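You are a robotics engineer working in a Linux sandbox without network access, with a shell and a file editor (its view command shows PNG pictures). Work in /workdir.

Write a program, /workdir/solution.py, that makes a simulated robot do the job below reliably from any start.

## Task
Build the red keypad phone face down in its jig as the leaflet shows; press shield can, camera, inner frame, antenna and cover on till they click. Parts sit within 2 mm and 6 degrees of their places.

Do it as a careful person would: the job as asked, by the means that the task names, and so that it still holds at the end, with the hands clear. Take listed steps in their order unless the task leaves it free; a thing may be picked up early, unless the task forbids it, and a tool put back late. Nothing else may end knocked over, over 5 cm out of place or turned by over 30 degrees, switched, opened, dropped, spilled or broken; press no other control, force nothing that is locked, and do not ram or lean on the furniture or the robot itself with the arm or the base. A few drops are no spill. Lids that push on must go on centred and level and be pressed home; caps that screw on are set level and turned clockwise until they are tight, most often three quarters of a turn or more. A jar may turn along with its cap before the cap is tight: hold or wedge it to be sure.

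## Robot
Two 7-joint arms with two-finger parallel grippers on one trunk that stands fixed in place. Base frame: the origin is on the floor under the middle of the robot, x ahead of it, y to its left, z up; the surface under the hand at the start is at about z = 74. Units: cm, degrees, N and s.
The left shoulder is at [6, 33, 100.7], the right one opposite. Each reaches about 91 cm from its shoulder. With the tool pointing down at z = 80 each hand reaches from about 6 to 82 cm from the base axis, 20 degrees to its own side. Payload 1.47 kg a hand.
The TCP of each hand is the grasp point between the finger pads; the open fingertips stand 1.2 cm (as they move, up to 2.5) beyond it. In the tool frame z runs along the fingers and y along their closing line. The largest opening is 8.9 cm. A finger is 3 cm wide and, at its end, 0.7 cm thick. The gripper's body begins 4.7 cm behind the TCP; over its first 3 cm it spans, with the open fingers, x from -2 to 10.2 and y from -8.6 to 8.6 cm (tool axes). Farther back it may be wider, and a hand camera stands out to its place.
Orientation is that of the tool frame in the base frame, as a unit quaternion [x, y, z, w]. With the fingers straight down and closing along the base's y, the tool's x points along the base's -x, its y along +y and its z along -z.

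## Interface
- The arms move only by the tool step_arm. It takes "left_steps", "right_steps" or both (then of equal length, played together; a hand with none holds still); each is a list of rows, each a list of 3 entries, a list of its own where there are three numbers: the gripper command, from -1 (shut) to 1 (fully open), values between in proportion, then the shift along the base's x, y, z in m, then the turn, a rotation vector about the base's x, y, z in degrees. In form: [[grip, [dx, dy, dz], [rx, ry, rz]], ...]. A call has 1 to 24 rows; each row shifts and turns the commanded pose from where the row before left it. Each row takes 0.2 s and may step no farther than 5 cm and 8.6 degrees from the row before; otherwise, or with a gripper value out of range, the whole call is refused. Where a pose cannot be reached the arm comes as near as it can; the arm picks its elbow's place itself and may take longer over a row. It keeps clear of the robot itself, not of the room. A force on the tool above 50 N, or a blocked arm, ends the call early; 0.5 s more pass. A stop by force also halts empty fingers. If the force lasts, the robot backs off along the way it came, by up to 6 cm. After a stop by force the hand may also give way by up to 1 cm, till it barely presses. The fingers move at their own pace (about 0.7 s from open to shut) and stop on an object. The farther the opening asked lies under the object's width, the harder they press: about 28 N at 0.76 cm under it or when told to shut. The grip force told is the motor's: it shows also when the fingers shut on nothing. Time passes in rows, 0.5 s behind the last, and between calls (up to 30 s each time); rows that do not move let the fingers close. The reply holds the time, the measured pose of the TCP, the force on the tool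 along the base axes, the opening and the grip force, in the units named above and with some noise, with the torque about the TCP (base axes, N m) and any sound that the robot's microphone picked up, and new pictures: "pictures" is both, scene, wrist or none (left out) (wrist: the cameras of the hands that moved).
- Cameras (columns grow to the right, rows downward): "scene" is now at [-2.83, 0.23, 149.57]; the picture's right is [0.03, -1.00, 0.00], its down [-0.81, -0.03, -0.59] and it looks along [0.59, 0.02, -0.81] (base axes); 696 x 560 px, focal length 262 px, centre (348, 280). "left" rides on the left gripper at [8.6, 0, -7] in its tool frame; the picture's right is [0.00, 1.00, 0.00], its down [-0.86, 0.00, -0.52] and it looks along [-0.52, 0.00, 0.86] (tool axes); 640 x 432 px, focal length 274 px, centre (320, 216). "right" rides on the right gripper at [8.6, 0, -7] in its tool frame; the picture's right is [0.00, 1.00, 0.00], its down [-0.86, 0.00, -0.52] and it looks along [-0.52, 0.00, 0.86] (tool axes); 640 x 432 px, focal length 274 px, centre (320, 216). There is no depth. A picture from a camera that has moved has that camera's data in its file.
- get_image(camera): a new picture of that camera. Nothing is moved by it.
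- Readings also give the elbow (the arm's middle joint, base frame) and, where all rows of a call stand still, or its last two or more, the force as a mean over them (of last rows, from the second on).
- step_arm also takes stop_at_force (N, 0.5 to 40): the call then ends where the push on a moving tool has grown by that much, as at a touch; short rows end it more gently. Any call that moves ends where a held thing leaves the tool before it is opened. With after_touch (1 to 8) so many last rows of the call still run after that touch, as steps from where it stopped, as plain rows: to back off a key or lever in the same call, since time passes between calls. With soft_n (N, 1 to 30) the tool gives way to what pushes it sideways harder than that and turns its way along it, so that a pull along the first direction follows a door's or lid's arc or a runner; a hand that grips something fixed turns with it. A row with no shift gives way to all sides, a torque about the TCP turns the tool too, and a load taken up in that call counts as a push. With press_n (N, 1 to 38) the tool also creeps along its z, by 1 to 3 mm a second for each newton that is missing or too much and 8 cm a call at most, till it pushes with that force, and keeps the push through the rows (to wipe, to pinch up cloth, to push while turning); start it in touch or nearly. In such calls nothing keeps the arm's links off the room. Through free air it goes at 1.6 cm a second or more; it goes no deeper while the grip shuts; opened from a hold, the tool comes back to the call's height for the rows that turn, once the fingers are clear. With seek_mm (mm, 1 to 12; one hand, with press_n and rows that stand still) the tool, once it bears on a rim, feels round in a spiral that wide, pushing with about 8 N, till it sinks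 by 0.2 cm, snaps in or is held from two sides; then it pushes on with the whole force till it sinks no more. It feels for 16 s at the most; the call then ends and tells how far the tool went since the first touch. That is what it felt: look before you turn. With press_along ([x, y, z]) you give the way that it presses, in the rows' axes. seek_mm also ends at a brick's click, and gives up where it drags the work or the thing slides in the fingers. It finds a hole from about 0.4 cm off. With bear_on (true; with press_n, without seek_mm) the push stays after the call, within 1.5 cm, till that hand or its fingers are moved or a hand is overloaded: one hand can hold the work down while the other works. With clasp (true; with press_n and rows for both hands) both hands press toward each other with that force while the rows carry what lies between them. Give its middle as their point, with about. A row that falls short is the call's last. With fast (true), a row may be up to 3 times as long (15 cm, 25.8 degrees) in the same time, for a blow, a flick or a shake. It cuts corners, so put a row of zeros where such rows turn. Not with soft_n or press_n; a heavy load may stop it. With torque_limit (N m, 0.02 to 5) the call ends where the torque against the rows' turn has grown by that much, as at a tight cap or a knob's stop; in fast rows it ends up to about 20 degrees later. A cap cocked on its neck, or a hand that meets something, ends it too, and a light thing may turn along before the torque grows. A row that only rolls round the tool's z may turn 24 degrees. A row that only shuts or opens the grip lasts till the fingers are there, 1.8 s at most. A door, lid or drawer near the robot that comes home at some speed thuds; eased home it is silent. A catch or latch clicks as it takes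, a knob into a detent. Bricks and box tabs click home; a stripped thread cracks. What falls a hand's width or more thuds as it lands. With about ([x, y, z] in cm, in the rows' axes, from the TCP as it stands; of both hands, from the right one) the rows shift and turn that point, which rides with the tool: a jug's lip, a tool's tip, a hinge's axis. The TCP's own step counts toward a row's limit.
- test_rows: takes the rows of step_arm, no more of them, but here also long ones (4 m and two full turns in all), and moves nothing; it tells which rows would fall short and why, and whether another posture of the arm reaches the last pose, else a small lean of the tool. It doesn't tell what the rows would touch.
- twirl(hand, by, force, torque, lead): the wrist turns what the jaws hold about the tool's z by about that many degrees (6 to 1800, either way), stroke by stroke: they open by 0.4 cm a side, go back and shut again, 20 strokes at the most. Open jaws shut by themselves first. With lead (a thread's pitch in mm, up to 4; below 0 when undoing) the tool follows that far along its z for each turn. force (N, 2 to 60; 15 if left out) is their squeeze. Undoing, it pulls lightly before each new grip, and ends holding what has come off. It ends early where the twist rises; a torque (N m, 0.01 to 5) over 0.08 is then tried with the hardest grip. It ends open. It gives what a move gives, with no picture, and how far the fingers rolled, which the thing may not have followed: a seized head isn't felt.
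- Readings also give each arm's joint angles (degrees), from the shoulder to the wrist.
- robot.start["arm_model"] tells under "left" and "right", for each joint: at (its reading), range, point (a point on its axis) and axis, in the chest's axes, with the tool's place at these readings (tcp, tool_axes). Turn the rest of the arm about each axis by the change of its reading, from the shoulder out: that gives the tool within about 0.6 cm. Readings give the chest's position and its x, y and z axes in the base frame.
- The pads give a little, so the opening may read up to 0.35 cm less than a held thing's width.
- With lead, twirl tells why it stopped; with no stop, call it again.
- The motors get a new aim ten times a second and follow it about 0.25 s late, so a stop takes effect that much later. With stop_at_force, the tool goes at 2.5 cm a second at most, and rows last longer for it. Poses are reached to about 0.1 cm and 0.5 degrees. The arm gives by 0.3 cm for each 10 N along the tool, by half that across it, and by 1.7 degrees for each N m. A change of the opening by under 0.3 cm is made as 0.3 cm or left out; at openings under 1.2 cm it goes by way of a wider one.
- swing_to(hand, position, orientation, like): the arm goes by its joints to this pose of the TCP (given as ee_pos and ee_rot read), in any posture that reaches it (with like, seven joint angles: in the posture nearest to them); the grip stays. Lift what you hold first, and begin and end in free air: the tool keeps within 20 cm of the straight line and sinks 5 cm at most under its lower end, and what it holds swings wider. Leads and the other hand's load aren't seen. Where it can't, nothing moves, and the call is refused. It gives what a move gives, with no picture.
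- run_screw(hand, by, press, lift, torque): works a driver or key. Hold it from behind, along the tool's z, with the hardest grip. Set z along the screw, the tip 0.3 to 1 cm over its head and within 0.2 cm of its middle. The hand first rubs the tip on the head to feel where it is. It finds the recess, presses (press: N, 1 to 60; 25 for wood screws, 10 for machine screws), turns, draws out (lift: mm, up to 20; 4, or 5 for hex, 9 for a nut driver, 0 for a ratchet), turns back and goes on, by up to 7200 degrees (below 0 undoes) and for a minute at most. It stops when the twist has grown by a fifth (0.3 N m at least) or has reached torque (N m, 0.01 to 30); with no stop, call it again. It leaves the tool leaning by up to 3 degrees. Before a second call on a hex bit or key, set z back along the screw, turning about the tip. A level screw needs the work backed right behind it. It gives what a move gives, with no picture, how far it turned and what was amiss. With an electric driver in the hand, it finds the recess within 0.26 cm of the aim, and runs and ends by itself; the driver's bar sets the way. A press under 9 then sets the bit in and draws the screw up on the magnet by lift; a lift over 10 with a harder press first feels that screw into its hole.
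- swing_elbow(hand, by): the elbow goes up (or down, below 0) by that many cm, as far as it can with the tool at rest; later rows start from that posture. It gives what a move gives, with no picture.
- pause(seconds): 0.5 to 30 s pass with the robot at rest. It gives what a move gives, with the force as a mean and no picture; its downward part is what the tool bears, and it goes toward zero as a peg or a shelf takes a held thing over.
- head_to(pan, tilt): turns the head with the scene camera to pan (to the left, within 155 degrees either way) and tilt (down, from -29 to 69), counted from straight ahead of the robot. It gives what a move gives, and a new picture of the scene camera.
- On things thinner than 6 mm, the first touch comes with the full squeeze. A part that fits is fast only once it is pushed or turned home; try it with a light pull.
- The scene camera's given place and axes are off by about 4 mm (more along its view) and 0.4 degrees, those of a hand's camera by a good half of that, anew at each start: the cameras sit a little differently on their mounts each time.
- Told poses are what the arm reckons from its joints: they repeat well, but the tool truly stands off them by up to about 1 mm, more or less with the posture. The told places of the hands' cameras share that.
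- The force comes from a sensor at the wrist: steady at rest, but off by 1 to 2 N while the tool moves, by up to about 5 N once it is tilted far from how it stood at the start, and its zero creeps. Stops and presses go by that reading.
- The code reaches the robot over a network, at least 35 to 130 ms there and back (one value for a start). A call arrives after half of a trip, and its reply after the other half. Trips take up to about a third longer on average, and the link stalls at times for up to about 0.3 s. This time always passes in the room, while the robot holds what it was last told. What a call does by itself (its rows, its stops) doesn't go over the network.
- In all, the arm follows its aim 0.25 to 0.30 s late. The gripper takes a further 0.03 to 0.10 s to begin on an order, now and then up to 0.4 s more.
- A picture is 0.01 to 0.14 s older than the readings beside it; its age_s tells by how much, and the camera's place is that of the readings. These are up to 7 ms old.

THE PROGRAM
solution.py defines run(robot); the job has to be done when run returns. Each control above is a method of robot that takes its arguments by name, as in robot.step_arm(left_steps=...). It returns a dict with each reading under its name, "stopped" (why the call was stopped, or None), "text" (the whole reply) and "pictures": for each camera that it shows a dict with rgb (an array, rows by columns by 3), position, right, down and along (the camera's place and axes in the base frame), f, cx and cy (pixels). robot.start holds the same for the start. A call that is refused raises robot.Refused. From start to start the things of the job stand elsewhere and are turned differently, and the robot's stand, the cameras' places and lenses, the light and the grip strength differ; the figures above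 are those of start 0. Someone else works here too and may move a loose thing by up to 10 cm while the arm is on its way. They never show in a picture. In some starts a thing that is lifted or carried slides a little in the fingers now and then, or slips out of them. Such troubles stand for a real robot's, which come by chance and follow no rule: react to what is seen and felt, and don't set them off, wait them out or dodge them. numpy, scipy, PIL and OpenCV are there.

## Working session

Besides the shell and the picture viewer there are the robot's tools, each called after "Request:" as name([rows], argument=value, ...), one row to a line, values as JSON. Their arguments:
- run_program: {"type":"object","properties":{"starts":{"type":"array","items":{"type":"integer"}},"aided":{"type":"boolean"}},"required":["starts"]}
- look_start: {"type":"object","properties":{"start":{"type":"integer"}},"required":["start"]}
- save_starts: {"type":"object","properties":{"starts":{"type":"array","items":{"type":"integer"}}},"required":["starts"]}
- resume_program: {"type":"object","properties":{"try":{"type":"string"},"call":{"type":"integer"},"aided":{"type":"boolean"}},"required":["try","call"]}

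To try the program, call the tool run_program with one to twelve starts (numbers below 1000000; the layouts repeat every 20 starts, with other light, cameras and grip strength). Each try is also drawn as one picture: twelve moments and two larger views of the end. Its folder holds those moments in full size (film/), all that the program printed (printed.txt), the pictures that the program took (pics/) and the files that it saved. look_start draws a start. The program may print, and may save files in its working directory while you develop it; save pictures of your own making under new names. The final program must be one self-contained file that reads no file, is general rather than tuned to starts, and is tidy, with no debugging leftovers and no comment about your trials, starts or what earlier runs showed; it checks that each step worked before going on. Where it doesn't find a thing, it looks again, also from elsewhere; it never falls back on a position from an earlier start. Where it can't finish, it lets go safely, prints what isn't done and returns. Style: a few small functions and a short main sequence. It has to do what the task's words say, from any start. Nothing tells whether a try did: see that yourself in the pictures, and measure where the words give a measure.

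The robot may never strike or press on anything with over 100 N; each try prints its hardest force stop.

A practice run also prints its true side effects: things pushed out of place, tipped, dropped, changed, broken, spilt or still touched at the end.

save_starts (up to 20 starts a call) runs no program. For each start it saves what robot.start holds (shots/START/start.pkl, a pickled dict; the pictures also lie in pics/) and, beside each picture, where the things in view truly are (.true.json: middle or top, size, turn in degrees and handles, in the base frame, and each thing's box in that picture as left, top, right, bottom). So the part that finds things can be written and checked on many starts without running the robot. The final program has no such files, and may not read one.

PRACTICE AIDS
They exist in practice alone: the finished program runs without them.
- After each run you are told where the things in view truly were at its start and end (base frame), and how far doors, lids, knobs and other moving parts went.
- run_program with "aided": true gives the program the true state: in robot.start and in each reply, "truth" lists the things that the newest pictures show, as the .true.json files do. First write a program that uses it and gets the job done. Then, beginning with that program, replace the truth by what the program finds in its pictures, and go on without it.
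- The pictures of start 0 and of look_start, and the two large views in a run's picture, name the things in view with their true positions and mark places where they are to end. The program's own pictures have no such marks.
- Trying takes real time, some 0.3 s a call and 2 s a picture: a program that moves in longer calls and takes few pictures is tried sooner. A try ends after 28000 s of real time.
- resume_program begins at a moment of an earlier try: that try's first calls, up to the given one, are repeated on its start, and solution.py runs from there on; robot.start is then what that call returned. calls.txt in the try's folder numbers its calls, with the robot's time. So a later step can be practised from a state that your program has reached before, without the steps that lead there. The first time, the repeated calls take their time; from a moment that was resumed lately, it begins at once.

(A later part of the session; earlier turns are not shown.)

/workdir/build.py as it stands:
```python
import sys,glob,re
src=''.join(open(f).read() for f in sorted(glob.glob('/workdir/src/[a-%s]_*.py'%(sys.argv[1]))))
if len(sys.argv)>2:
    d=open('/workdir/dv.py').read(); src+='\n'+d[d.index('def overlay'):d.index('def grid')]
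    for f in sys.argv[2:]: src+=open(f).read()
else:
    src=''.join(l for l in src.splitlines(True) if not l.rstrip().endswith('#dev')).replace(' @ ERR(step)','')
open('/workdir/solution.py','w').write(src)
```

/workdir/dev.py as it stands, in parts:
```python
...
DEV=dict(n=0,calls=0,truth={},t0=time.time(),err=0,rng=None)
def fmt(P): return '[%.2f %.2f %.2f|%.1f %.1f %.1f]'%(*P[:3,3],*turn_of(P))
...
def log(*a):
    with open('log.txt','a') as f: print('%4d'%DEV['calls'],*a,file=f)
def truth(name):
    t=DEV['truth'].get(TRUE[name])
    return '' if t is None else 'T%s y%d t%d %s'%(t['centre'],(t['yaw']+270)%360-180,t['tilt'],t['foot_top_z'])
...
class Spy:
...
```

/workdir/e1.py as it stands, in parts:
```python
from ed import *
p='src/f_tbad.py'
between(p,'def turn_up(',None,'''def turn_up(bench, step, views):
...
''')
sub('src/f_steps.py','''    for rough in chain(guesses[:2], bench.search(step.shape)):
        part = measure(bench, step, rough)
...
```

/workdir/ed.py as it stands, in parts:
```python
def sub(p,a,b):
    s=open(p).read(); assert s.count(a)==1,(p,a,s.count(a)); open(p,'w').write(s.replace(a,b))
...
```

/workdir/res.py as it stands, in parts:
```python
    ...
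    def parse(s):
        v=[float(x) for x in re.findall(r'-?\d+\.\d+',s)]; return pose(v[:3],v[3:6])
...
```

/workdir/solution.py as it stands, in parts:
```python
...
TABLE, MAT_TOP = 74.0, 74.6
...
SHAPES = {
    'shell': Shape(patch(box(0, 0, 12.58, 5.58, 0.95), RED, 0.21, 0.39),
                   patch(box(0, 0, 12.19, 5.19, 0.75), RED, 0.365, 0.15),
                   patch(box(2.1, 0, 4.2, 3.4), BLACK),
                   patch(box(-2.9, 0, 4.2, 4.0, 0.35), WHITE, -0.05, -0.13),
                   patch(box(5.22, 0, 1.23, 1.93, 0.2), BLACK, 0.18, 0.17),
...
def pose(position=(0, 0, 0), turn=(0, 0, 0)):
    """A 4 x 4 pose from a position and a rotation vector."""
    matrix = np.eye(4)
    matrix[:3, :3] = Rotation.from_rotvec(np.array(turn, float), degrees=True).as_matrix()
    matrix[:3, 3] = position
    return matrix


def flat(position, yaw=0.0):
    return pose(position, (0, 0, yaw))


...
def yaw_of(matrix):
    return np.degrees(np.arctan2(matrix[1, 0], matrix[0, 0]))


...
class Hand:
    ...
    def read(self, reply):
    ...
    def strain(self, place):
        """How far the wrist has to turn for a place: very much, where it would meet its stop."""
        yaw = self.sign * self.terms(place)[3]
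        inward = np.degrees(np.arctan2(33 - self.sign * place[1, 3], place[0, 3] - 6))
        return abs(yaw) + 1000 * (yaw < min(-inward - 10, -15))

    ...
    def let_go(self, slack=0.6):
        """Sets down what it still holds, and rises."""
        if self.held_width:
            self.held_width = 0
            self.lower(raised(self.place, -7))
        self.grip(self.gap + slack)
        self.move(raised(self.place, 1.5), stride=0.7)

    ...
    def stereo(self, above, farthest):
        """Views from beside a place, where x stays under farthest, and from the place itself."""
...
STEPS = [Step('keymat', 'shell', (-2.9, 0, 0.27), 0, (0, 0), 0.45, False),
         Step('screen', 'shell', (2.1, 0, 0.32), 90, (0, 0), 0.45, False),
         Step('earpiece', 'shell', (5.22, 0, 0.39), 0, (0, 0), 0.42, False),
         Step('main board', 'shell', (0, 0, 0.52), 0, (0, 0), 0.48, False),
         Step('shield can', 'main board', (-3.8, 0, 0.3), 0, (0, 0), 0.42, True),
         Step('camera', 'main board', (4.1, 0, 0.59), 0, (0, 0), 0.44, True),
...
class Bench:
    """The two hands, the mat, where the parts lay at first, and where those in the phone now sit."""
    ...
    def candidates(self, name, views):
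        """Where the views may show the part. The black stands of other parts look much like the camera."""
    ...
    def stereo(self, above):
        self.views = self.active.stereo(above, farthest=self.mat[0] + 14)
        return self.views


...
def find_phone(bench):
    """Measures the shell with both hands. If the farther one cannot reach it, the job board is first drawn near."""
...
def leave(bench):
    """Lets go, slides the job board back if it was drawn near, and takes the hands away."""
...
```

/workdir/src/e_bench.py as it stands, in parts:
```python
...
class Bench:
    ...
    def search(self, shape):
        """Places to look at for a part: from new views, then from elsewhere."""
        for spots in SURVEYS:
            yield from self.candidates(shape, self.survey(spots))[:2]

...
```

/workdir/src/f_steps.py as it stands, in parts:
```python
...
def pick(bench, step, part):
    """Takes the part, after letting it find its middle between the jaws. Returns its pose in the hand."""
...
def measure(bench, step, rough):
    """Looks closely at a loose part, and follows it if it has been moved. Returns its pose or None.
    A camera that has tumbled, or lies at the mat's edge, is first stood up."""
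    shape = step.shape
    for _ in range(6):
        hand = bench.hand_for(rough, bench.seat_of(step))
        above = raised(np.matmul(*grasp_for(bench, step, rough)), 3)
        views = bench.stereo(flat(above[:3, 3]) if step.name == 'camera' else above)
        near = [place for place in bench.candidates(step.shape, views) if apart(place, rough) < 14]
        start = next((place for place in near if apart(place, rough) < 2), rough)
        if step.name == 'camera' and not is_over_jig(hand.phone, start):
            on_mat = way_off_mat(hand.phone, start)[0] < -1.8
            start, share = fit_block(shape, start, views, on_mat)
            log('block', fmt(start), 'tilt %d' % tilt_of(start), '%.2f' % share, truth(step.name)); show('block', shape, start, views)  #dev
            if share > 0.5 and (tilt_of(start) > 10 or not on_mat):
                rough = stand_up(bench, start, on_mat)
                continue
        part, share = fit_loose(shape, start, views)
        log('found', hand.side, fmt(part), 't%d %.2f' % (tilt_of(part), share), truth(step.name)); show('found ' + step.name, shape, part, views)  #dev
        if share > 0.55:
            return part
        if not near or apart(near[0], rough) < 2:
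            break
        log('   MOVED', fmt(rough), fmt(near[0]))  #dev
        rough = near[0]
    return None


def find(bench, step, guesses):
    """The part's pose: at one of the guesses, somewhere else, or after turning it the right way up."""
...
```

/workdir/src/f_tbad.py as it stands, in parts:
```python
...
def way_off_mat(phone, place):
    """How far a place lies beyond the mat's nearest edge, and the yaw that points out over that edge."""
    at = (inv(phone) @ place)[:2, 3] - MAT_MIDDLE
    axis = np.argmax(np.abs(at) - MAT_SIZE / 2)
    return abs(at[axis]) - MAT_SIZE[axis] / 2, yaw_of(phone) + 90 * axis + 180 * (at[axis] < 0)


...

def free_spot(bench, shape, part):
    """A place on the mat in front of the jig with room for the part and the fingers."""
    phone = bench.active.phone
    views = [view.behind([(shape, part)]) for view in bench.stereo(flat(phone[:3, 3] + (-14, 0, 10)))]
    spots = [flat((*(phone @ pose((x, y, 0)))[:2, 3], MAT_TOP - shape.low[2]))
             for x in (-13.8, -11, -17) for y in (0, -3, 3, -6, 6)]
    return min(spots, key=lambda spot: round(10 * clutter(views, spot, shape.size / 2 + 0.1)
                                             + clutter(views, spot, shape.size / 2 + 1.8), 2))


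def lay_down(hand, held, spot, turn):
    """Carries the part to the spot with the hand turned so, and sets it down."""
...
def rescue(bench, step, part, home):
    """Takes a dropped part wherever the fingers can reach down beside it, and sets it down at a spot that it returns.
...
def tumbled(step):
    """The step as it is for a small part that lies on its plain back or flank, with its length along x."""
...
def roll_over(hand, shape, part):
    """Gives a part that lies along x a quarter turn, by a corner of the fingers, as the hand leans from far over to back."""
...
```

```bash
cd /workdir && cat dev.py chaos.py chaos2.py plan.py expG.py ed.py res.py mkres.py
```

```text
import time
np.set_printoptions(precision=2,suppress=True,linewidth=200)
TRUE={'keymat':'white keymat','screen':'small screen','earpiece':'gold earpiece','main board':'green main board','shield can':'shield can','camera':'square camera','sim card':'yellow sim card','motor':'blue vibration motor','inner frame':'grey inner frame','antenna':'orange antenna','loudspeaker':'round loudspeaker','battery':'white battery pack','cover':'red battery cover','shell':'red face shell'}
DEV=dict(n=0,calls=0,truth={},t0=time.time(),err=0,rng=None)
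def fmt(P): return '[%.2f %.2f %.2f|%.1f %.1f %.1f]'%(*P[:3,3],*turn_of(P))
def notes(r): return [l[:70] for l in r['text'].split('\n') if l.startswith(('heard','stopped'))] or ''
def log(*a):
    with open('log.txt','a') as f: print('%4d'%DEV['calls'],*a,file=f)
def truth(name):
    t=DEV['truth'].get(TRUE[name])
    return '' if t is None else 'T%s y%d t%d %s'%(t['centre'],(t['yaw']+270)%360-180,t['tilt'],t['foot_top_z'])
def show(tag,shape,place,views):
    cv2.imwrite('o%04d_%s.jpg'%(DEV['calls'],tag.replace(' ','_')),np.hstack([overlay(shape,place,v,360) for v in views])[...,::-1])
def ERR(step):
    e=DEV['err']
    if not e: return np.eye(4)
    E=flat((*DEV['rng'].uniform(-e,e,2),0)); log('err',fmt(E)); return E
class Spy:
    def __init__(self,robot):
        self.robot=robot; self.start=robot.start; self.Refused=robot.Refused
        DEV['rng']=np.random.default_rng(int(abs(robot.start['left_ee_pos'][0]*1000)))
    def __getattr__(self,name):
        def call(**k):
            r=getattr(self.robot,name)(**k); DEV['calls']+=1
            if r.get('truth') and r.get('pictures'): DEV['truth']={t['name']:t for t in r['truth']}
            if 'heard' in r['text']: log('   heard',notes(r))
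            return r
        return call
def show_route(room,best):
    im=cv2.cvtColor(np.clip(room*120,0,255).astype('u1'),cv2.COLOR_GRAY2BGR); im=cv2.resize(im,None,fx=3,fy=3,interpolation=cv2.INTER_NEAREST)
    for leg,c in zip(best,((0,0,255),(0,160,0))):
        for at in leg[0]: cv2.circle(im,(int((at.real*4+room.shape[1]/2)*3),int((at.imag*4+room.shape[0]/2)*3)),2,c,-1)
    cv2.imwrite('o%04d_route.jpg'%DEV['calls'],im.transpose(1,0,2)[::-1,::-1])

import pickle
CHAOS=dict(skip=('sim card',),done=set())
def pack(v): return dict(rgb=np.clip(v.rgb+.5,0,255).astype('u1'),told=v.told,camera=v.camera,focal=v.focal,centre=v.centre,blinds=v.blinds,hand=v.hand)
_aim,_install=aim,install
def aim(bench,step,held):
    hand=bench.active; rng=DEV['rng']
    if step.name in CHAOS['done'] or step.name in CHAOS['skip']: return _aim(bench,step,held)
    CHAOS['done'].add(step.name)
    above=raised(bench.seat_of(step)@inv(held),2.6); side=above@pose((4.5,5*hand.sign,0)); level=max(TABLE+6.8,above[2,3])
    rows=hand.rows([at_least(hand.place,level),at_least(side,level),side,above,above,above],4.0)[:24]
    k=int(rng.integers(0,len(rows)-2)); hand.opening=hand.gap+.8; hand.held_width=0
    for r in rows[k:]: r[0]=2*hand.opening/WIDEST-1
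    hand.read(hand.robot.step_arm(**{hand.side+'_steps':rows[:k+3]}))
    log('DROP','%d/%d'%(k,len(rows)),'hand',(inv(hand.phone)@hand.place)[:2,3])
    raise Trouble('dropped')
def install(bench,step):
    try: _install(bench,step); log('OK',step.name)
    except Trouble as e:
        log('FAILED',step.name,e,truth(step.name))
        if step.name in ('main board','inner frame'): raise
        bench.seats[step.name]=bench.seats[step.base]@flat(step.seat)

import pickle
class Done(Exception): pass
CH=dict(dropped=False,home={},rows=(0,1))
def pack(v): return dict(rgb=np.clip(v.rgb+.5,0,255).astype('u1'),told=v.told,camera=v.camera,focal=v.focal,centre=v.centre,blinds=v.blinds,hand=v.hand)
_pick=pick
def pick(bench,step,part):
    CH['home'].setdefault(step.name,part); return _pick(bench,step,part)
def lies_at_seat(*a): return False
def aim(bench,step,held):
    hand=bench.active; rng=DEV['rng']
    if CH['dropped']:
        spot=CH['home'][step.name]
        turns=[flat((0,0,0),yaw_of(spot)-yaw_of(held)+f) for f in (0,180)]
        lay_down(hand,held,spot,min(turns,key=lambda t:hand.strain(pose(spot[:3,3])@t))); raise Done
    CH['dropped']=True
    above=raised(bench.seat_of(step)@inv(held),2.6); side=above@pose((4.5,5*hand.sign,0)); level=max(TABLE+6.8,above[2,3])
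    rows=hand.rows([at_least(hand.place,level),at_least(side,level),side,above,above,above],4.0)[:24]
    k=int(rng.integers(1,max(2,len(rows)-4))); hand.opening=hand.gap+.8; hand.held_width=0
    for r in rows[k:]: r[0]=2*hand.opening/WIDEST-1
    hand.read(hand.robot.step_arm(**{hand.side+'_steps':rows[:k+3]}))
    log('DROP','%d/%d'%(k,len(rows)),'hand',(inv(hand.phone)@hand.place)[:2,3])
    raise Trouble('dropped')
_rescue=rescue
def rescue(*a):
    CH['n']+=1
    if CH['n']>4: raise Done
    return _rescue(*a)
def run(robot):
    robot=Spy(robot); bench=Bench(robot); find_phone(bench); S={s.name:s for s in STEPS}
    for s in STEPS: bench.seats[s.name]=bench.seats[s.base]@flat(s.seat)
    bad=set()
    for name in PLAN:
        if name in bad: continue
        log('=====',name,round(time.time()-DEV['t0'])); CH['dropped']=False; CH['n']=0
        try: install(bench,S[name])
        except Done:
            log('OK' if CH['n']<5 else 'FAILED',name)
            if CH['n']>4: bad.add(name)
        except Trouble as e: log('FAILED',name,e,truth(name)); bad.add(name)
    leave(bench)
PLAN=['sim card','sim card','sim card']

def roll_over(hand, spot, long, high):
    def corner_at(x, z, lean):
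        return (flat((*spot[:2, 3], MAT_TOP), 90 * hand.sign) @ pose((x, 0, z), (0, lean, 0))
                @ pose((-FINGERTIPS[0], 0, finger_length(long))))
    hand.opening = long + 1.2
    hand.travel(corner_at(-0.25, 2.5, 66))
    hand.lower(corner_at(-0.25, -0.3, 66)); h=(hand.place-corner_at(-0.25, 0, 66))[2,3]; log('h',h)
    hand.move(raised(hand.place, 0.05))
    hand.lift(long, slack=0.3)
    hand.travel(corner_at(high / 2, 3, -27))
    hand.let_go(slack=1.2)
    return h
def run(robot):
    robot=Spy(robot); bench=Bench(robot); find_phone(bench); S={s.name:s for s in STEPS}
    for s in STEPS: bench.seats[s.name]=bench.seats[s.base]@flat(s.seat)
    for k,name in enumerate(['shield can','loudspeaker','antenna','motor']):
        step=S[name]; shape=SHAPES[name]; width=width_of(step)
        part=find(bench,step,bench.candidates(name,bench.first_views)); held=pick(bench,step,part); hand=bench.active
        spot=flat((*(hand.phone@pose((-15,2,0)))[:2,3],MAT_TOP-shape.low[2]))
        lay_down(hand,held,spot,flat((0,0,0),-90))
        if k==2: hand=bench.use(bench.hands[0])
        for q in range(4):
            try: h=roll_over(hand,spot,width,-shape.low[2])
            except Trouble as e: log(name,e); hand.let_go(); h=9
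            hand.opening=6; hand.travel(flat((*spot[:2,3],83),90*hand.sign)); hand.look(); t=DEV['truth'].get(TRUE[name])
            log('TURN',name,hand.side,'%.2f'%h,t['tilt'],'yaw',t['yaw'],np.array(t['centre'])-spot[:3,3])
            if q==1: spot=flat((*t['centre'][:2],spot[2,3]))
        hand.opening=width+1; g=flat((*t['centre'][:2],MAT_TOP+finger_length(width)+.05),90*hand.sign); hand.travel(raised(g,2)); hand.lower(g)
        try: hand.lift(width,slack=.3); hand.travel(flat((*(hand.phone@pose((4*k-8,0,0)))[:2,3],80),90*hand.sign))
        except Trouble: pass
        hand.let_go()
def sub(p,a,b):
    s=open(p).read(); assert s.count(a)==1,(p,a,s.count(a)); open(p,'w').write(s.replace(a,b))
def between(p,a,b,new):
    s=open(p).read(); i=s.index(a); j=s.index(b,i) if b else len(s); open(p,'w').write(s[:i]+new+s[j:])

import re
def restore(robot,run,upto,side):
    def parse(s):
        v=[float(x) for x in re.findall(r'-?\d+\.\d+',s)]; return pose(v[:3],v[3:6])
    b=Bench(robot); hands=b.hands
    for h in hands:
        l=CAL[run][h.side].split('['); h.phone=parse(l[1]); h.mount=parse(l[2]); h.opening=h.gap
    b.active=hands[side=='right']; b.mat=hands[0].phone[:3,3]-(4,0,0); b.stands=[]; b.first_views=[]
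    for s in STEPS:
        if s.name==upto: return b,s
        b.seats[s.name]=b.seats[s.base]@flat(s.seat)
import glob,sys,os
CAL={f.split('/')[1]:{s:[l.strip() for l in open(f) if ' cal '+s in l][-1] for s in('left','right')} for f in glob.glob('runs/%s/log.txt'%sys.argv[1])}
open('cal_tmp.py','w').write('\nCAL=%r\n'%CAL); os.system('python build.py g dev.py res.py cal_tmp.py '+sys.argv[2])
```

```bash
cd /workdir && python - <<'E'
from ed import *
sub('src/f_steps.py',"""        if share > 0.55:
            return part
        if not near""","""        if share > 0.55 and not is_upside_down(hand.phone, shape, part):
            return part
        if not near""")
sub('src/f_tbad.py','''def free_spot(''','''def is_upside_down(phone, shape, part):
    """The hollow shield can looks the same from within, but then its top lies flat on the mat."""
    return shape is SHAPES['shield can'] and way_off_mat(phone, part)[0] < -1 and part[2, 3] < MAT_TOP + 0.15


def free_spot(''')
E
cat > expH.py <<'E'

def run(robot):
    robot=Spy(robot); bench=Bench(robot); find_phone(bench); S={s.name:s for s in STEPS}; rng=DEV['rng']
    for s in STEPS: bench.seats[s.name]=bench.seats[s.base]@flat(s.seat)
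    for name,n in [('shield can',2),('antenna',int(rng.integers(1,4))),('motor',int(rng.integers(1,4))),('loudspeaker',2),('earpiece',int(rng.integers(1,3)))]:
        step=S[name]; shape=SHAPES[name]
        log('=====',name,n,round(time.time()-DEV['t0']))
        try:
            home=part=find(bench,step,bench.candidates(shape,bench.first_views)); held=pick(bench,step,part); hand=bench.active
            spot=flat((*(hand.phone@pose((-rng.uniform(11,16),rng.uniform(-3,3),0)))[:2,3],MAT_TOP-shape.low[2]))
            lying=next(tumbled(step))
            yaw=yaw_of(held); turn=min([flat((0,0,0),90-yaw+f) for f in (0,180)],key=lambda t:hand.strain(pose(spot[:3,3])@t))
            lay_down(hand,held,spot,turn)
            for q in range(n): roll_over(hand,lying.shape,spot)
            views=bench.stereo(flat((*spot[:2,3],TABLE+12))); log('ROLLED',truth(name))
            part=find(bench,step,bench.candidates(shape,views)); log('FOUND',fmt(part),truth(name))
            part=find(bench,step,[rescue(bench,step,part,home)])
            held=pick(bench,step,part); hand=bench.active
            turns=[flat((0,0,0),yaw_of(home)-yaw_of(held)+f) for f in (0,180)]
            lay_down(hand,held,home,min(turns,key=lambda t:hand.strain(pose(home[:3,3])@t))); log('OK',name)
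        except Trouble as e:
            log('FAILED',name,e,truth(name)); bench.active.let_go()
    leave(bench)
E
python build.py g dev.py expH.py && python -c "import ast;ast.parse(open('solution.py').read())"
```

```text
(no output)
```

Request:
run_program(starts=[1,2], aided=true)

```text
start 1: the program ran to its end; ended at 1093 s after 640 calls; force stops 0; side effects: none; picture: runs/058_start1/film.png
truly, at the start (base frame, cm): gold earpiece middle [52.0, -19.5, 75.5], turned -90.0 degrees; small screen middle [41.0, 17.5, 75.5], turned -90.0 degrees; white keymat middle [43.0, -11.5, 75.5], turned -90.0 degrees; green main board middle [54.5, 17.5, 75.5], turned -90.0 degrees; blue vibration motor middle [59.0, -19.5, 75.6], turned -90.0 degrees; yellow sim card middle [44.5, -20.0, 75.3], turned -90.0 degrees; round loudspeaker middle [52.0, -11.5, 75.5], turned -90.0 degrees; white battery pack middle [41.0, 9.0, 75.5], turned -90.0 degrees; shield can middle [59.0, -11.5, 75.2], turned -90.0 degrees; square camera middle [56.2, -26.7, 75.0], turned 30.0 degrees; grey inner frame middle [54.5, 9.0, 75.0], turned -90.0 degrees; orange antenna middle [59.0, -27.0, 75.5], turned -90.0 degrees; red battery cover middle [60.8, 29.0, 75.4], turned 78.0 degrees; blue job board middle [50.0, -1.0, 75.9], turned -90.0 degrees; red face shell middle [54.0, -1.0, 75.9], turned -90.0 degrees
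truly, at the end (base frame, cm): small screen middle [41.0, 17.5, 75.5], turned -90.0 degrees; white keymat middle [43.1, -12.3, 75.5], turned -97.0 degrees; green main board middle [54.5, 17.5, 75.5], turned -90.0 degrees; yellow sim card middle [44.5, -20.0, 75.3], turned -90.0 degrees; round loudspeaker middle [52.0, -11.3, 75.5], turned -146.0 degrees; white battery pack middle [41.0, 9.0, 75.5], turned -90.0 degrees; shield can middle [44.1, -7.0, 74.7], turned 161.0 degrees; square camera middle [56.2, -26.7, 75.0], turned 30.0 degrees; grey inner frame middle [54.5, 9.0, 75.0], turned -90.0 degrees; orange antenna middle [40.2, -1.0, 74.8], turned -179.0 degrees; red battery cover middle [60.8, 29.0, 75.4], turned 78.0 degrees; white usb lead middle [58.7, 60.3, 74.2]; white wide usb plug middle [56.6, 69.8, 74.4], turned 0.0 degrees; white small usb plug middle [60.8, 69.7, 74.4], turned 0.0 degrees

start 2: the program ran to its end; ended at 502 s after 290 calls; force stops 0; side effects: none; picture: runs/058_start2/film.png
truly, at the start (base frame, cm): gold earpiece middle [47.0, -24.5, 75.5], turned -90.0 degrees; small screen middle [36.0, 12.5, 75.5], turned -90.0 degrees; white keymat middle [38.0, -16.5, 75.5], turned -90.0 degrees; green main board middle [49.5, 12.5, 75.5], turned -90.0 degrees; blue vibration motor middle [54.0, -24.5, 75.6], turned -90.0 degrees; yellow sim card middle [39.5, -25.0, 75.3], turned -90.0 degrees; round loudspeaker middle [47.0, -16.5, 75.5], turned -90.0 degrees; white battery pack middle [36.0, 4.0, 75.5], turned -90.0 degrees; shield can middle [54.0, -16.5, 75.2], turned -90.0 degrees; square camera middle [33.7, -8.9, 75.0], turned -37.0 degrees; grey inner frame middle [49.5, 4.0, 75.0], turned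 -90.0 degrees; orange antenna middle [54.0, -32.0, 75.5], turned -90.0 degrees; red battery cover middle [46.4, 26.0, 75.4], turned 180.0 degrees; red face shell middle [49.0, -6.0, 75.9], turned -90.0 degrees; blue job board middle [45.0, -6.0, 75.9], turned -90.0 degrees; keypad phone leaflet middle [73.6, 4.4, 87.3], turned -88.0 degrees
truly, at the end (base frame, cm): small screen middle [36.0, 12.5, 75.5], turned -90.0 degrees; white keymat middle [38.0, -16.5, 75.5], turned -90.0 degrees; green main board middle [49.5, 12.5, 75.5], turned -90.0 degrees; yellow sim card middle [39.5, -25.0, 75.3], turned -90.0 degrees; round loudspeaker middle [34.9, -3.4, 74.8], turned -173.0 degrees; white battery pack middle [36.0, 4.0, 75.5], turned -90.0 degrees; shield can middle [37.6, -4.0, 74.7], turned 174.0 degrees; square camera middle [34.1, -9.0, 75.0], turned -35.0 degrees; grey inner frame middle [49.5, 4.0, 75.0], turned -90.0 degrees; orange antenna middle [36.4, -6.6, 74.8], turned -180.0 degrees; red battery cover middle [46.4, 26.0, 75.4], turned 180.0 degrees; white usb lead middle [53.7, 55.3, 74.2]; white wide usb plug middle [51.6, 64.8, 74.4], turned 0.0 degrees; white small usb plug middle [55.8, 64.7, 74.4], turned 0.0 degrees
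```

```bash
cd /workdir && for s in 1 2; do echo "--- $s"; grep -v ' cal ' runs/058_start$s/log.txt | cut -c1-190; done
```

```text
--- 1
  45 ===== shield can 2 122
  51 found right [59.07 -11.46 75.26|0.0 0.0 0.2] t0 0.89 T[59.0, -11.5, 75.2] y0 t0 [75.1, 75.4]
  66 gap 3.01 3.00
  67    lay at [-12.80 -1.61 -0.40|0.0 0.0 -0.2]
  80 gap 3.01 3.00
  93 gap 3.01 3.00
 102 ROLLED T[41.1, -1.7, 74.7] y-90 t180 [74.6, 74.9]
 106 found right [41.18 -1.75 74.57|0.0 0.0 89.9] t0 0.74 T[41.1, -1.7, 74.7] y-90 t180 [74.6, 74.9]
 122 found right [41.29 -1.84 74.33|0.0 0.0 90.1] t0 0.44 T[44.1, -7.0, 74.7] y-109 t180 [74.6, 74.9]
 128 found left [50.80 17.65 75.79|-0.0 -0.0 -179.9] t0 0.17 T[44.1, -7.0, 74.7] y-109 t180 [74.6, 74.9]
 146 found right [44.23 -6.80 74.59|-0.0 -0.0 -109.3] t0 0.71 T[44.1, -7.0, 74.7] y-109 t180 [74.6, 74.9]
 152 found left [42.52 9.31 75.62|0.0 0.0 -0.1] t0 0.12 T[44.1, -7.0, 74.7] y-109 t180 [74.6, 74.9]
 152    MOVED [42.77 9.21 75.30|0.0 0.0 0.0] [40.26 8.58 75.30|0.0 0.0 180.0]
 158 found right [40.30 8.77 75.86|0.0 0.0 0.4] t0 0.32 T[44.1, -7.0, 74.7] y-109 t180 [74.6, 74.9]
 174 found right [41.04 -1.81 74.90|0.0 0.0 0.0] t0 0.00 T[44.1, -7.0, 74.7] y-109 t180 [74.6, 74.9]
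 174    MOVED [41.04 -1.81 75.30|0.0 0.0 0.0] [43.81 -6.46 75.30|0.0 0.0 160.0]
 178 found right [44.25 -7.18 74.32|0.0 0.0 161.4] t0 0.72 T[44.1, -7.0, 74.7] y-109 t180 [74.6, 74.9]
 185   reach [0.00 -0.00 0.00|0.0 0.0 -0.0] 0.52
 188   reach [0.00 -0.00 0.00|0.0 0.0 90.0] 0.17
 191   reach [-0.75 0.00 0.00|0.0 0.0 -0.0] 0.58
 194   reach [0.75 0.00 0.00|0.0 0.0 -0.0] 0.29
 197   reach [0.00 -0.60 0.00|0.0 0.0 90.0] 0.18
 199 SHOVE [-9.84 -6.18 -0.98|0.0 0.0 -18.7] [2.50 -0.00 0.00|0.0 0.0 -0.0] True 0.63
 200    shoved [-2.81 -0.00 0.71|0.1 0.1 -0.2]
 201 FAILED shield can the fingers could not reach it T[44.1, -7.0, 74.7] y-109 t180 [74.6, 74.9]
 203 ===== antenna 2 467
 207 found right [59.04 -26.96 75.69|0.0 0.0 0.1] t0 1.00 T[59.0, -27.0, 75.5] y0 t0 [75.3, 75.8]
 219 gap 2.59 2.58
 220    lay at [-14.77 -1.84 -0.27|0.0 0.0 -0.2]
 233 gap 2.59 2.58
 246 gap 2.59 2.58
 255 ROLLED T[39.3, -2.5, 74.8] y-91 t180 [74.6, 75.1]
 259 found right [39.30 -2.50 74.98|0.0 0.0 88.9] t0 0.02 T[39.3, -2.5, 74.8] y-91 t180 [74.6, 75.1]
 263 found right [43.39 9.08 76.08|-1.0 52.9 -1.0] t52 0.36 T[39.3, -2.5, 74.8] y-91 t180 [74.6, 75.1]
 263    MOVED [43.22 9.57 75.43|0.0 0.0 0.0] [39.07 -1.86 75.43|0.0 0.0 90.0]
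 267 found right [39.27 -2.59 75.23|32.8 -30.0 83.3] t40 0.12 T[39.3, -2.5, 74.8] y-91 t180 [74.6, 75.1]
 283 found right [39.31 -2.51 74.95|0.0 0.0 89.0] t0 0.02 T[39.3, -2.5, 74.8] y-91 t180 [74.6, 75.1]
 287 found right [43.33 8.63 76.04|-0.0 41.8 0.1] t41 0.25 T[39.3, -2.5, 74.8] y-91 t180 [74.6, 75.1]
 287    MOVED [43.23 9.08 75.43|0.0 0.0 0.0] [39.13 -1.86 75.43|0.0 0.0 90.0]
 291 found right [39.30 -2.32 75.08|-22.5 24.4 86.7] t30 0.09 T[39.3, -2.5, 74.8] y-91 t180 [74.6, 75.1]
 311 found right [39.31 -2.66 75.12|31.6 -31.1 84.5] t40 0.09 T[39.3, -2.5, 74.8] y-91 t180 [74.6, 75.1]
 315 found right [43.42 8.59 76.04|-1.8 54.1 -2.8] t54 0.38 T[39.3, -2.5, 74.8] y-91 t180 [74.6, 75.1]
 315    MOVED [43.12 8.23 75.43|0.0 0.0 0.0] [39.08 -2.02 75.43|0.0 0.0 90.0]
 319 found right [39.31 -2.37 75.01|-22.3 24.4 86.6] t29 0.07 T[39.3, -2.5, 74.8] y-91 t180 [74.6, 75.1]
 335 found right [39.31 -2.50 74.95|0.0 0.0 -1.1] t0 0.99 T[39.3, -2.5, 74.8] y-91 t180 [74.6, 75.1]
 342   reach [0.00 0.00 0.00|0.0 0.0 -0.0] -0.36
 346 gap 0.79 0.80
 347    lay at [-13.80 0.00 -0.27|0.0 0.0 -0.2]
 360 gap 1.8 2.58
 360 FAILED antenna the fingers missed it T[39.3, -2.5, 74.8] y-91 t180 [74.6, 75.1]
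 362 ===== motor 1 785
 366 found right [59.04 -19.49 75.84|0.0 0.0 0.5] t0 0.92 T[59.0, -19.5, 75.6] y0 t0 [75.3, 75.9]
 378 gap 1.48 1.50
 379    lay at [-14.96 1.11 -0.10|0.0 0.0 -0.2]
 392 gap 0.72 1.50
 392 FAILED motor the fingers missed it T[59.0, -19.5, 75.6] y0 t0 [75.3, 75.9]
 394 ===== loudspeaker 2 846
 398 found right [52.07 -11.46 75.62|0.0 0.0 0.0] t0 0.89 T[52.0, -11.5, 75.5] y0 t0 [75.3, 75.7]
 410 gap 2.0 1.92
 411    lay at [-14.67 -2.43 -0.25|0.0 0.0 -0.2]
 424 gap 2.0 1.92
 437 gap 1.96 1.92
 446 ROLLED T[38.6, -2.7, 74.8] y-127 t180 [74.6, 75.0]
 450 found right [52.08 -11.44 74.73|0.0 0.0 0.0] t0 0.24 T[38.6, -2.7, 74.8] y-127 t180 [74.6, 75.0]
 466 found right [52.05 -11.58 74.81|15.2 7.6 0.6] t17 0.20 T[38.6, -2.7, 74.8] y-127 t180 [74.6, 75.0]
 470 found right [56.16 -26.64 75.00|0.0 0.0 0.0] t0 0.24 T[38.6, -2.7, 74.8] y-127 t180 [74.6, 75.0]
 490 found right [51.89 -11.65 75.12|0.0 0.0 0.0] t0 0.23 T[38.6, -2.7, 74.8] y-127 t180 [74.6, 75.0]
 494 found right [56.31 -26.67 74.76|0.0 0.0 0.0] t0 0.28 T[38.6, -2.7, 74.8] y-127 t180 [74.6, 75.0]
 510 found right [38.67 -2.71 74.99|0.0 0.0 0.0] t0 0.88 T[38.6, -2.7, 74.8] y-127 t180 [74.6, 75.0]
 517   reach [0.00 0.00 0.00|0.0 0.0 60.0] -0.47
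 521 gap 2.0 1.92
 522    lay at [-17.00 -6.00 -0.25|0.0 0.0 -0.2]
 535 gap 1.96 1.92
 544 found right [37.43 -7.06 74.79|55.2 -4.3 -0.8] t55 0.20 T[37.1, -7.0, 75.6] y-89 t90 [74.2, 77.0]
 552 gap 1.96 1.92
 561 found right [37.24 -6.12 74.97|0.0 0.0 0.0] t0 0.93 T[37.2, -6.1, 74.8] y-56 t0 [74.6, 75.0]
 561 FOUND [37.24 -6.12 74.97|0.0 0.0 0.0] T[37.2, -6.1, 74.8] y-56 t0 [74.6, 75.0]
 568   reach [0.00 0.00 0.00|0.0 0.0 0.0] -0.44
 572 gap 1.96 1.92
 573    lay at [-17.00 -6.00 -0.25|0.0 0.0 -0.2]
 582 found right [37.15 -6.98 74.94|0.0 0.0 0.0] t0 0.92 T[37.1, -7.0, 74.8] y-56 t0 [74.6, 75.0]
 595 gap 1.96 1.92
 596    lay at [-2.03 -10.48 0.32|0.0 0.0 -0.2]
 601 OK loudspeaker
 601 ===== earpiece 1 1262
 605 found right [52.09 -19.45 75.51|0.0 0.0 0.7] t0 0.83 T[52.0, -19.5, 75.5] y0 t0 [75.3, 75.7]
 616 gap 1.6 1.59
 617    lay at [-14.02 0.77 -0.34|0.0 0.0 -0.2]
 630 gap 0.85 1.59
 630 FAILED earpiece the fingers missed it T[52.0, -19.5, 75.5] y0 t0 [75.3, 75.7]
--- 2
  45 ===== shield can 2 119
  51 found right [53.99 -16.49 75.33|0.0 0.0 -0.0] t0 0.85 T[54.0, -16.5, 75.2] y0 t0 [75.1, 75.4]
  62 gap 3.0 3.00
  63    lay at [-11.86 1.97 -0.47|0.0 0.0 0.0]
  76 gap 2.21 3.00
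  76 FAILED shield can the fingers missed it T[54.0, -16.5, 75.2] y0 t0 [75.1, 75.4]
  78 ===== antenna 1 195
  82 found right [53.98 -31.99 75.74|0.0 0.0 0.1] t0 1.00 T[54.0, -32.0, 75.5] y0 t0 [75.3, 75.8]
  93 gap 2.6 2.58
  94    lay at [-12.60 -0.56 -0.34|0.0 0.0 0.0]
 107 gap 1.79 2.58
 107 FAILED antenna the fingers missed it T[54.0, -32.0, 75.5] y0 t0 [75.3, 75.8]
 109 ===== motor 3 258
 113 found right [53.98 -24.53 75.93|0.0 0.0 0.1] t0 0.99 T[54.0, -24.5, 75.6] y0 t0 [75.3, 75.9]
 126 gap 1.48 1.50
 127    lay at [-15.85 2.25 -0.17|0.0 0.0 0.0]
 140 gap 0.73 1.50
 140 FAILED motor the fingers missed it T[54.0, -24.5, 75.6] y0 t0 [75.3, 75.9]
 142 ===== loudspeaker 2 317
 146 found right [46.99 -16.49 75.64|0.0 0.0 0.0] t0 0.92 T[47.0, -16.5, 75.5] y0 t0 [75.3, 75.7]
 160 gap 1.99 1.92
 161    lay at [-14.41 2.61 -0.32|0.0 0.0 0.0]
 174 gap 1.15 1.92
 174 FAILED loudspeaker the fingers missed it T[47.0, -16.5, 75.5] y0 t0 [75.3, 75.7]
 176 ===== earpiece 1 367
 180 found right [46.97 -24.51 75.61|0.0 0.0 0.2] t0 0.83 T[47.0, -24.5, 75.5] y0 t0 [75.3, 75.7]
 193 gap 1.6 1.59
 194    lay at [-14.58 -1.91 -0.41|0.0 0.0 0.0]
 207 gap 1.6 1.59
 216 ROLLED T[34.3, -7.9, 75.0] y-93 t90 [74.6, 75.5]
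 232 found right [35.04 12.33 75.65|-1.8 8.6 -1.2] t8 0.53 
 236 found right [34.28 -8.00 74.65|10.9 -19.4 88.9] t20 0.52 T[34.3, -7.9, 75.0] y-93 t90 [74.6, 75.5]
 256 found right [35.04 12.33 75.65|0.0 0.0 -0.4] t0 0.56 
 256 FOUND [35.04 12.33 75.65|0.0 0.0 -0.4] 
 263   reach [-1.20 0.00 0.00|0.0 0.0 -0.0] -0.04
 266   reach [-0.60 0.00 0.00|0.0 0.0 -0.0] -0.03
 269   reach [-0.00 -1.20 0.00|0.0 0.0 90.0] 0.01
 272   reach [0.00 0.00 0.00|0.0 0.0 -0.0] -0.03
 275   reach [0.00 -0.60 0.00|0.0 0.0 90.0] 0.00
 277 SHOVE [-13.94 18.33 0.28|0.0 0.0 134.6] [2.50 0.00 0.00|0.0 0.0 0.0] True 0.38
 279    shoved [-0.17 -0.01 0.47|-0.1 -0.0 -0.1]
 280 FAILED earpiece the fingers could not reach it T[34.3, -7.9, 75.0] y-93 t90 [74.6, 75.5]
```

```bash
cd /workdir && cat > fs.py <<'E'
import glob,re,collections,numpy as np
D=collections.defaultdict(lambda:([],[]))
for f in sorted(glob.glob('runs/0[2-5]*/log.txt')):
    name=None
    for l in open(f):
        m=re.search(r'===== ([a-z ]+?) \d',l)
        if m: name=m.group(1)
        m=re.search(r'found \w+ \[(\S+) (\S+) (\S+)\|.*\] t(\d+) (\S+) T\[(\S+), (\S+), (\S+)\] y\S+ t(\d+)',l)
        if m and name:
            v=list(map(float,m.groups())); ok=np.hypot(v[0]-v[5],v[1]-v[6])<0.8 and v[8]<45
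            D[name][0 if ok else 1].append((v[4],f.split('/')[1]))
for k,(a,b) in D.items():
    print(k,len(a),'true low',[x for x,_ in sorted(a)[:10]],'\n     false',len(b),[x for x,_ in sorted(b)[::-1][:10]])
E
python fs.py
```

```text
keymat 16 true low [0.86, 0.92, 0.92, 0.93, 0.93, 0.93, 0.93, 0.93, 0.93, 0.94] 
     false 0 []
screen 25 true low [0.85, 0.86, 0.87, 0.87, 0.88, 0.88, 0.89, 0.9, 0.91, 0.91] 
     false 0 []
earpiece 23 true low [0.66, 0.67, 0.7, 0.74, 0.78, 0.79, 0.79, 0.8, 0.81, 0.81] 
     false 19 [0.52, 0.52, 0.52, 0.51, 0.51, 0.51, 0.51, 0.5, 0.5, 0.5]
main board 17 true low [0.86, 0.86, 0.87, 0.91, 0.92, 0.93, 0.93, 0.93, 0.93, 0.93] 
     false 6 [0.32, 0.3, 0.29, 0.27, 0.26, 0.24]
shield can 32 true low [0.74, 0.75, 0.78, 0.79, 0.79, 0.79, 0.8, 0.81, 0.83, 0.83] 
     false 8 [0.74, 0.72, 0.71, 0.44, 0.32, 0.17, 0.12, 0.0]
camera 11 true low [0.68, 0.69, 0.7, 0.73, 0.77, 0.81, 0.85, 0.85, 0.86, 0.87] 
     false 0 []
sim card 160 true low [0.9, 0.92, 0.93, 0.93, 0.93, 0.93, 0.94, 0.94, 0.94, 0.94] 
     false 122 [0.93, 0.93, 0.93, 0.93, 0.92, 0.92, 0.92, 0.92, 0.91, 0.91]
motor 16 true low [0.8, 0.88, 0.88, 0.9, 0.91, 0.92, 0.92, 0.92, 0.92, 0.93] 
     false 14 [0.62, 0.59, 0.57, 0.54, 0.4, 0.4, 0.35, 0.34, 0.34, 0.33]
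inner frame 36 true low [0.82, 0.82, 0.83, 0.83, 0.84, 0.85, 0.85, 0.85, 0.88, 0.89] 
     false 0 []
antenna 9 true low [0.88, 0.9, 0.92, 0.96, 1.0, 1.0, 1.0, 1.0, 1.0] 
     false 24 [0.99, 0.44, 0.43, 0.42, 0.42, 0.42, 0.42, 0.41, 0.41, 0.4]
loudspeaker 21 true low [0.75, 0.78, 0.81, 0.82, 0.83, 0.84, 0.84, 0.85, 0.87, 0.88] 
     false 8 [0.88, 0.28, 0.24, 0.24, 0.23, 0.2, 0.2, 0.2]
battery 8 true low [0.82, 0.83, 0.92, 0.93, 0.94, 0.95, 0.96, 0.96] 
     false 0 []
cover 9 true low [0.95, 0.97, 0.97, 0.98, 0.99, 0.99, 0.99, 0.99, 1.0] 
     false 1 [0.1]
```

```bash
cd /workdir && cat > fs2.py <<'E'
import glob,re,collections,numpy as np
D=collections.defaultdict(list)
for f in sorted(glob.glob('runs/0[2-5]*/log.txt')):
    name=None
    for l in open(f):
        m=re.search(r'===== ([a-z ]+?) \d',l)
        if m: name=m.group(1)
        m=re.search(r'found \w+ \[(\S+) (\S+) (\S+)\|.*\] t(\d+) (\S+) *$',l)
        if m and name: D[name].append((float(m.group(5)),f.split('/')[1]))
for k,a in D.items():
    print(k,len(a),[x for x in sorted(a) if 0.45<x[0]<0.72][:14])
E
python fs2.py
```

```text
keymat 14 []
screen 12 [(0.7, '048_start80')]
earpiece 15 [(0.53, '058_start2'), (0.56, '058_start2'), (0.6, '048_start81'), (0.69, '048_start81'), (0.71, '048_start83')]
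main board 12 []
shield can 13 []
camera 12 [(0.71, '048_start37')]
sim card 76 []
motor 11 []
inner frame 12 []
antenna 11 []
loudspeaker 11 []
battery 16 [(0.68, '048_start37'), (0.68, '048_start37')]
cover 11 [(0.68, '048_start80')]
```

```bash
cd /workdir && grep -n -B3 -A3 't[0-9]* 0.60' runs/048_start81/log.txt | cut -c1-170 | head -30; for f in runs/0[2-5]*/log.txt; do awk -v f=$f '/=====/{n=$3} n=="motor" && /found/ && / 0\.(5[4-9]|6[0-9]) T/{print f, $0}' $f; done | cut -c1-200
```

```text
29- 145 LOOK [-0.07 0.07 0.29|-0.0 -0.2 0.3] 0.94 
30- 148 FEEL 0.01
31- 149 ===== earpiece 415
32: 155 found right [52.12 -19.49 75.57|-0.4 -13.5 -0.3] t13 0.60 
33- 162   reach [0.00 0.00 0.00|0.0 13.5 0.0] -0.46
34- 166 gap 1.6 1.59
35- 167    lay at [-13.80 0.00 -0.40|0.0 0.0 -0.1]
runs/036_start3/log.txt  622 found left [47.94 2.52 76.23|-36.1 -1.2 -1.0] t36 0.57 T[49.1, -13.8, 74.9] y53 t90 [74.6, 75.3]
runs/036_start3/log.txt  701 found left [47.95 2.43 76.29|0.0 0.0 -0.1] t0 0.62 T[49.1, -13.8, 74.9] y104 t90 [74.6, 75.3]
runs/036_start3/log.txt  734 found left [47.93 2.50 76.21|-35.5 -1.8 -1.6] t35 0.59 T[49.1, -13.8, 74.9] y104 t90 [74.6, 75.3]
runs/036_start3/log.txt  751 found left [30.09 4.03 74.98|0.0 0.0 0.8] t0 0.54 T[49.1, -13.8, 74.9] y111 t90 [74.6, 75.3]
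```

```bash
cd /workdir && ls runs/048_start81/ | grep -i earp; ls runs/048_start83/ | grep -i earp; sed -n 30,50p runs/048_start81/log.txt | cut -c1-150; python - <<'E'
import cv2,glob,numpy as np
fs=sorted(glob.glob('runs/048_start81/*found_earp*'))+sorted(glob.glob('runs/048_start83/*found_earp*'))+sorted(glob.glob('runs/048_start82/*found_earp*'))
cv2.imwrite('v/a.jpg',np.vstack([cv2.imread(f) for f in fs][:4])); print(fs)
E
```

```text
o0155_found_earpiece.jpg
o0176_found_earpiece.jpg
o0194_held_earpiece.jpg
o0214_seat_earpiece.jpg
o0191_found_earpiece.jpg
o0209_held_earpiece.jpg
o0223_seat_earpiece.jpg
 148 FEEL 0.01
 149 ===== earpiece 415
 155 found right [52.12 -19.49 75.57|-0.4 -13.5 -0.3] t13 0.60 
 162   reach [0.00 0.00 0.00|0.0 13.5 0.0] -0.46
 166 gap 1.6 1.59
 167    lay at [-13.80 0.00 -0.40|0.0 0.0 -0.1]
 176 found right [40.38 -1.00 74.95|0.0 0.0 0.3] t0 0.69 
 178    TOUCHED [-0.00 0.06 0.06|-0.1 0.1 -0.1]
 189 gap 1.6 1.59
 194 held [-0.05 -0.02 -0.00|0.0 0.1 -0.1] 0.83
 194   base [-0.02 -0.02 0.00|0.0 0.0 -0.0] 0.79
 199 down 0.36 [0.07 0.1 ]
 214   base [-0.01 0.03 0.00|0.0 0.0 0.0] 0.81
 214 LOOK [-0.01 0.04 0.03|0.7 -3.2 0.3] 0.66 
 217 FEEL 0.03
 218 ===== main board 547
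 224 found left [54.39 17.54 75.27|0.1 -0.2 -0.1] t0 0.92 
 237 gap 5.0 5.00
 242 held [0.01 0.01 -0.04|-0.4 0.0 -0.6] 0.87
 242   base [0.01 0.06 0.00|0.0 0.0 0.2] 0.62
 253 down 0.17 [ 0.02 -0.07]
['runs/048_start81/o0155_found_earpiece.jpg', 'runs/048_start81/o0176_found_earpiece.jpg', 'runs/048_start83/o0191_found_earpiece.jpg', 'runs/048_start82/o0148_found_earpiece.jpg']
```

View /workdir/v/a.jpg

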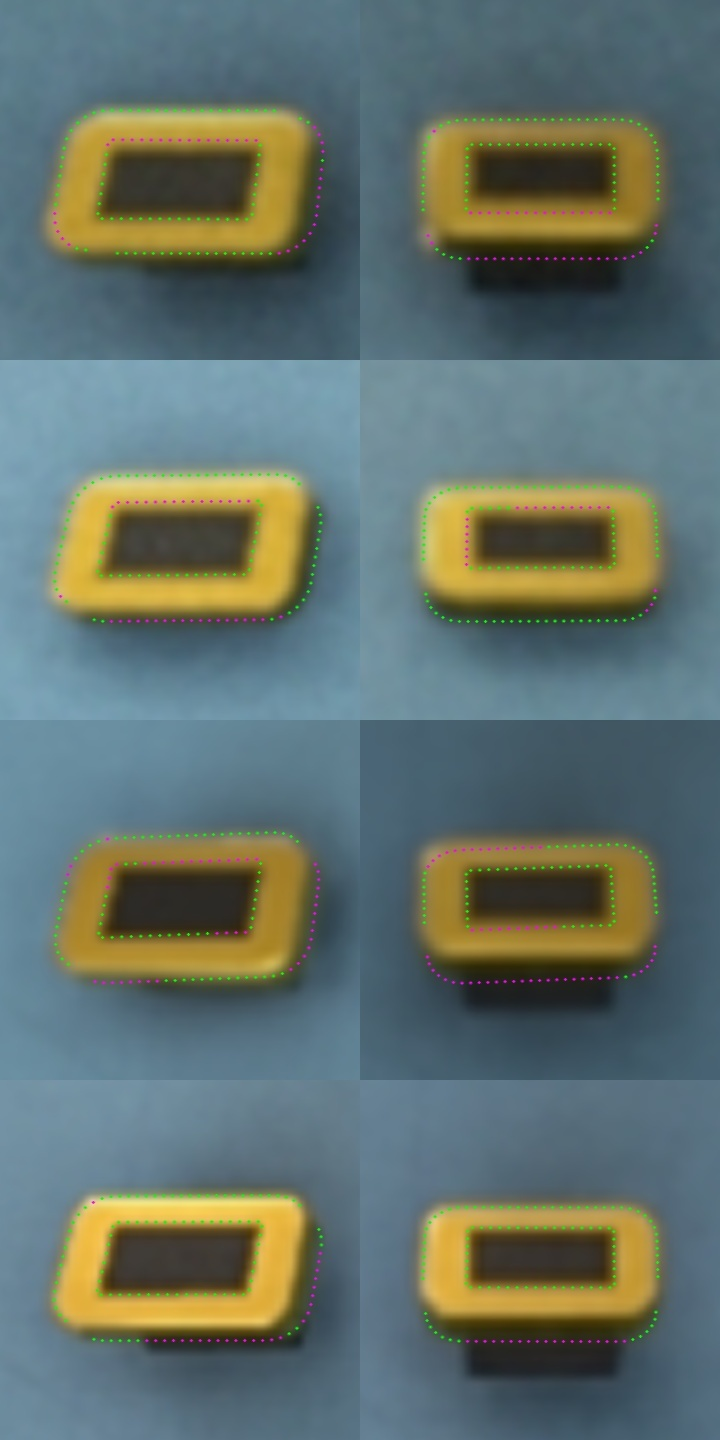

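```bash
cd /workdir && cat lg.py dd.py ld.py | head -90; ls runs/048_start81/pics | head; ls runs/048_start81/pics | wc -l; head -5 runs/048_start81/calls.txt | cut -c1-200
```

```text
import sys,re,glob
pat=sys.argv[2] if len(sys.argv)>2 else '.'
for f in sorted(glob.glob('/workdir/runs/%s/log.txt'%sys.argv[1])):
    print('#',f.split('/')[-2])
    for l in open(f):
        if re.search(pat,l):
            l=re.sub(r'\s+',' ',l.strip()).replace('[ ','[').replace(' ]',']').replace(', ',' '); l=re.sub(r'(?<![\d.])0\.(?=\d)','.',l); l=l.replace('-.00','0').replace('.00','0').replace('-.0 ','0 ').replace('|.0 .0 ','|')
            print(l[:150] if len(sys.argv)>3 or '=====' in l else l.split(' ',1)[1][:150])
from ld import *
import ld
for f in sorted(glob.glob('/workdir/src/[ef]_*.py')): exec(compile(open(f).read(),f,'exec'),ld.__dict__)
ld.log=lambda *a:None; ld.show=lambda *a:None; ld.truth=lambda *a:''
from ld import *
def unpack(d):
    v=View.__new__(View); v.__dict__.update(d); v.rgb=d['rgb'].astype('f4'); return v
def cases(pat='032*',name='*'):
    for f in sorted(glob.glob('/workdir/runs/%s/drop_%s.pkl'%(pat,name.replace(' ','_')))):
        d=pickle.load(open(f,'rb')); d['v1']=[unpack(v) for v in d['v1']]; d['v2']=[unpack(v) for v in d['v2']]; d['id']=f.split('start')[1].split('/')[0]; d['dir']=f.rsplit('/',1)[0]
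        yield d
def crop(v,p,r,size=200):
    c=v.project(np.array(p,float)); s=r*v.focal/np.linalg.norm(v.camera[:3,3]-p)
    M=np.array([[size/2/s,0,size/2-c[0]*size/2/s],[0,size/2/s,size/2-c[1]*size/2/s]])
    return cv2.warpAffine(v.rgb,M,(size,size),flags=cv2.INTER_CUBIC).clip(0,255).astype('u1')
def sheet(ims,n,f='/workdir/v/a.png'):
    ims=ims+[np.zeros_like(ims[0])]*(-len(ims)%n); cv2.imwrite(f,np.vstack([np.hstack(ims[i:i+n]) for i in range(0,len(ims),n)])[...,::-1])
import glob,json,pickle,copy
for f in sorted(glob.glob('/workdir/src/[abcd]_*.py')): exec(compile(open(f).read(),f,'exec'))
d=open('/workdir/dv.py').read(); exec(d[d.index('np.set_print'):d.index('def tip')])
def fmt(P): return '%s turn %s'%(P[:3,3],turn_of(P).round(2))
CAM=np.eye(4); CAM[:3,3]=(-8.6,0,7); CAM[:3,:3]=np.c_[(0,1,0),(.857,0,.515),(.515,0,-.857)]
def picture(f):
    p=json.load(open(f)); p['rgb']=cv2.imread(f[:-5]+'.png')[...,::-1]; return p
def blinds(place,gap):
    tip, half = finger_length(gap), gap / 2
    b = [(place, np.array([-3, -9, 4.5]), np.array([3, 9, 20]))]
    for side in (place, place @ flat((0, 0, 0), 180)):
        b += [(side, np.array([-1.6, half - 0.1, -tip - 0.1]), np.array([1.6, half + 0.9, 3])),
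                   (side, np.array([-1.6, half, 1.5 - tip]), np.array([1.6, half + 1.6, 6])),
                   (side, np.array([-1.8, half - 1, 4 - tip]), np.array([1.8, 9, 6]))]
    return b
def view(f,gap=8.9,mount=np.eye(4)):
    v=View(picture(f),mount); v.hand=v.told@inv(CAM); v.blinds=blinds(v.hand,gap); v.file=f; return v
def files(run,side): return [f for f in sorted(glob.glob(f'/workdir/runs/{run}/pics/*_{side}.json')) if not f.split('/')[-1].startswith('000')]
000_left.json
000_left.png
000_right.json
000_right.png
000_scene.json
000_scene.png
006_scene.json
006_scene.png
008_left.json
008_left.png
216
1 1.1 s step_arm
2 2.4 s swing_to
3 3.5 s step_arm
4 5.7 s swing_to
5 6.9 s head_to
```

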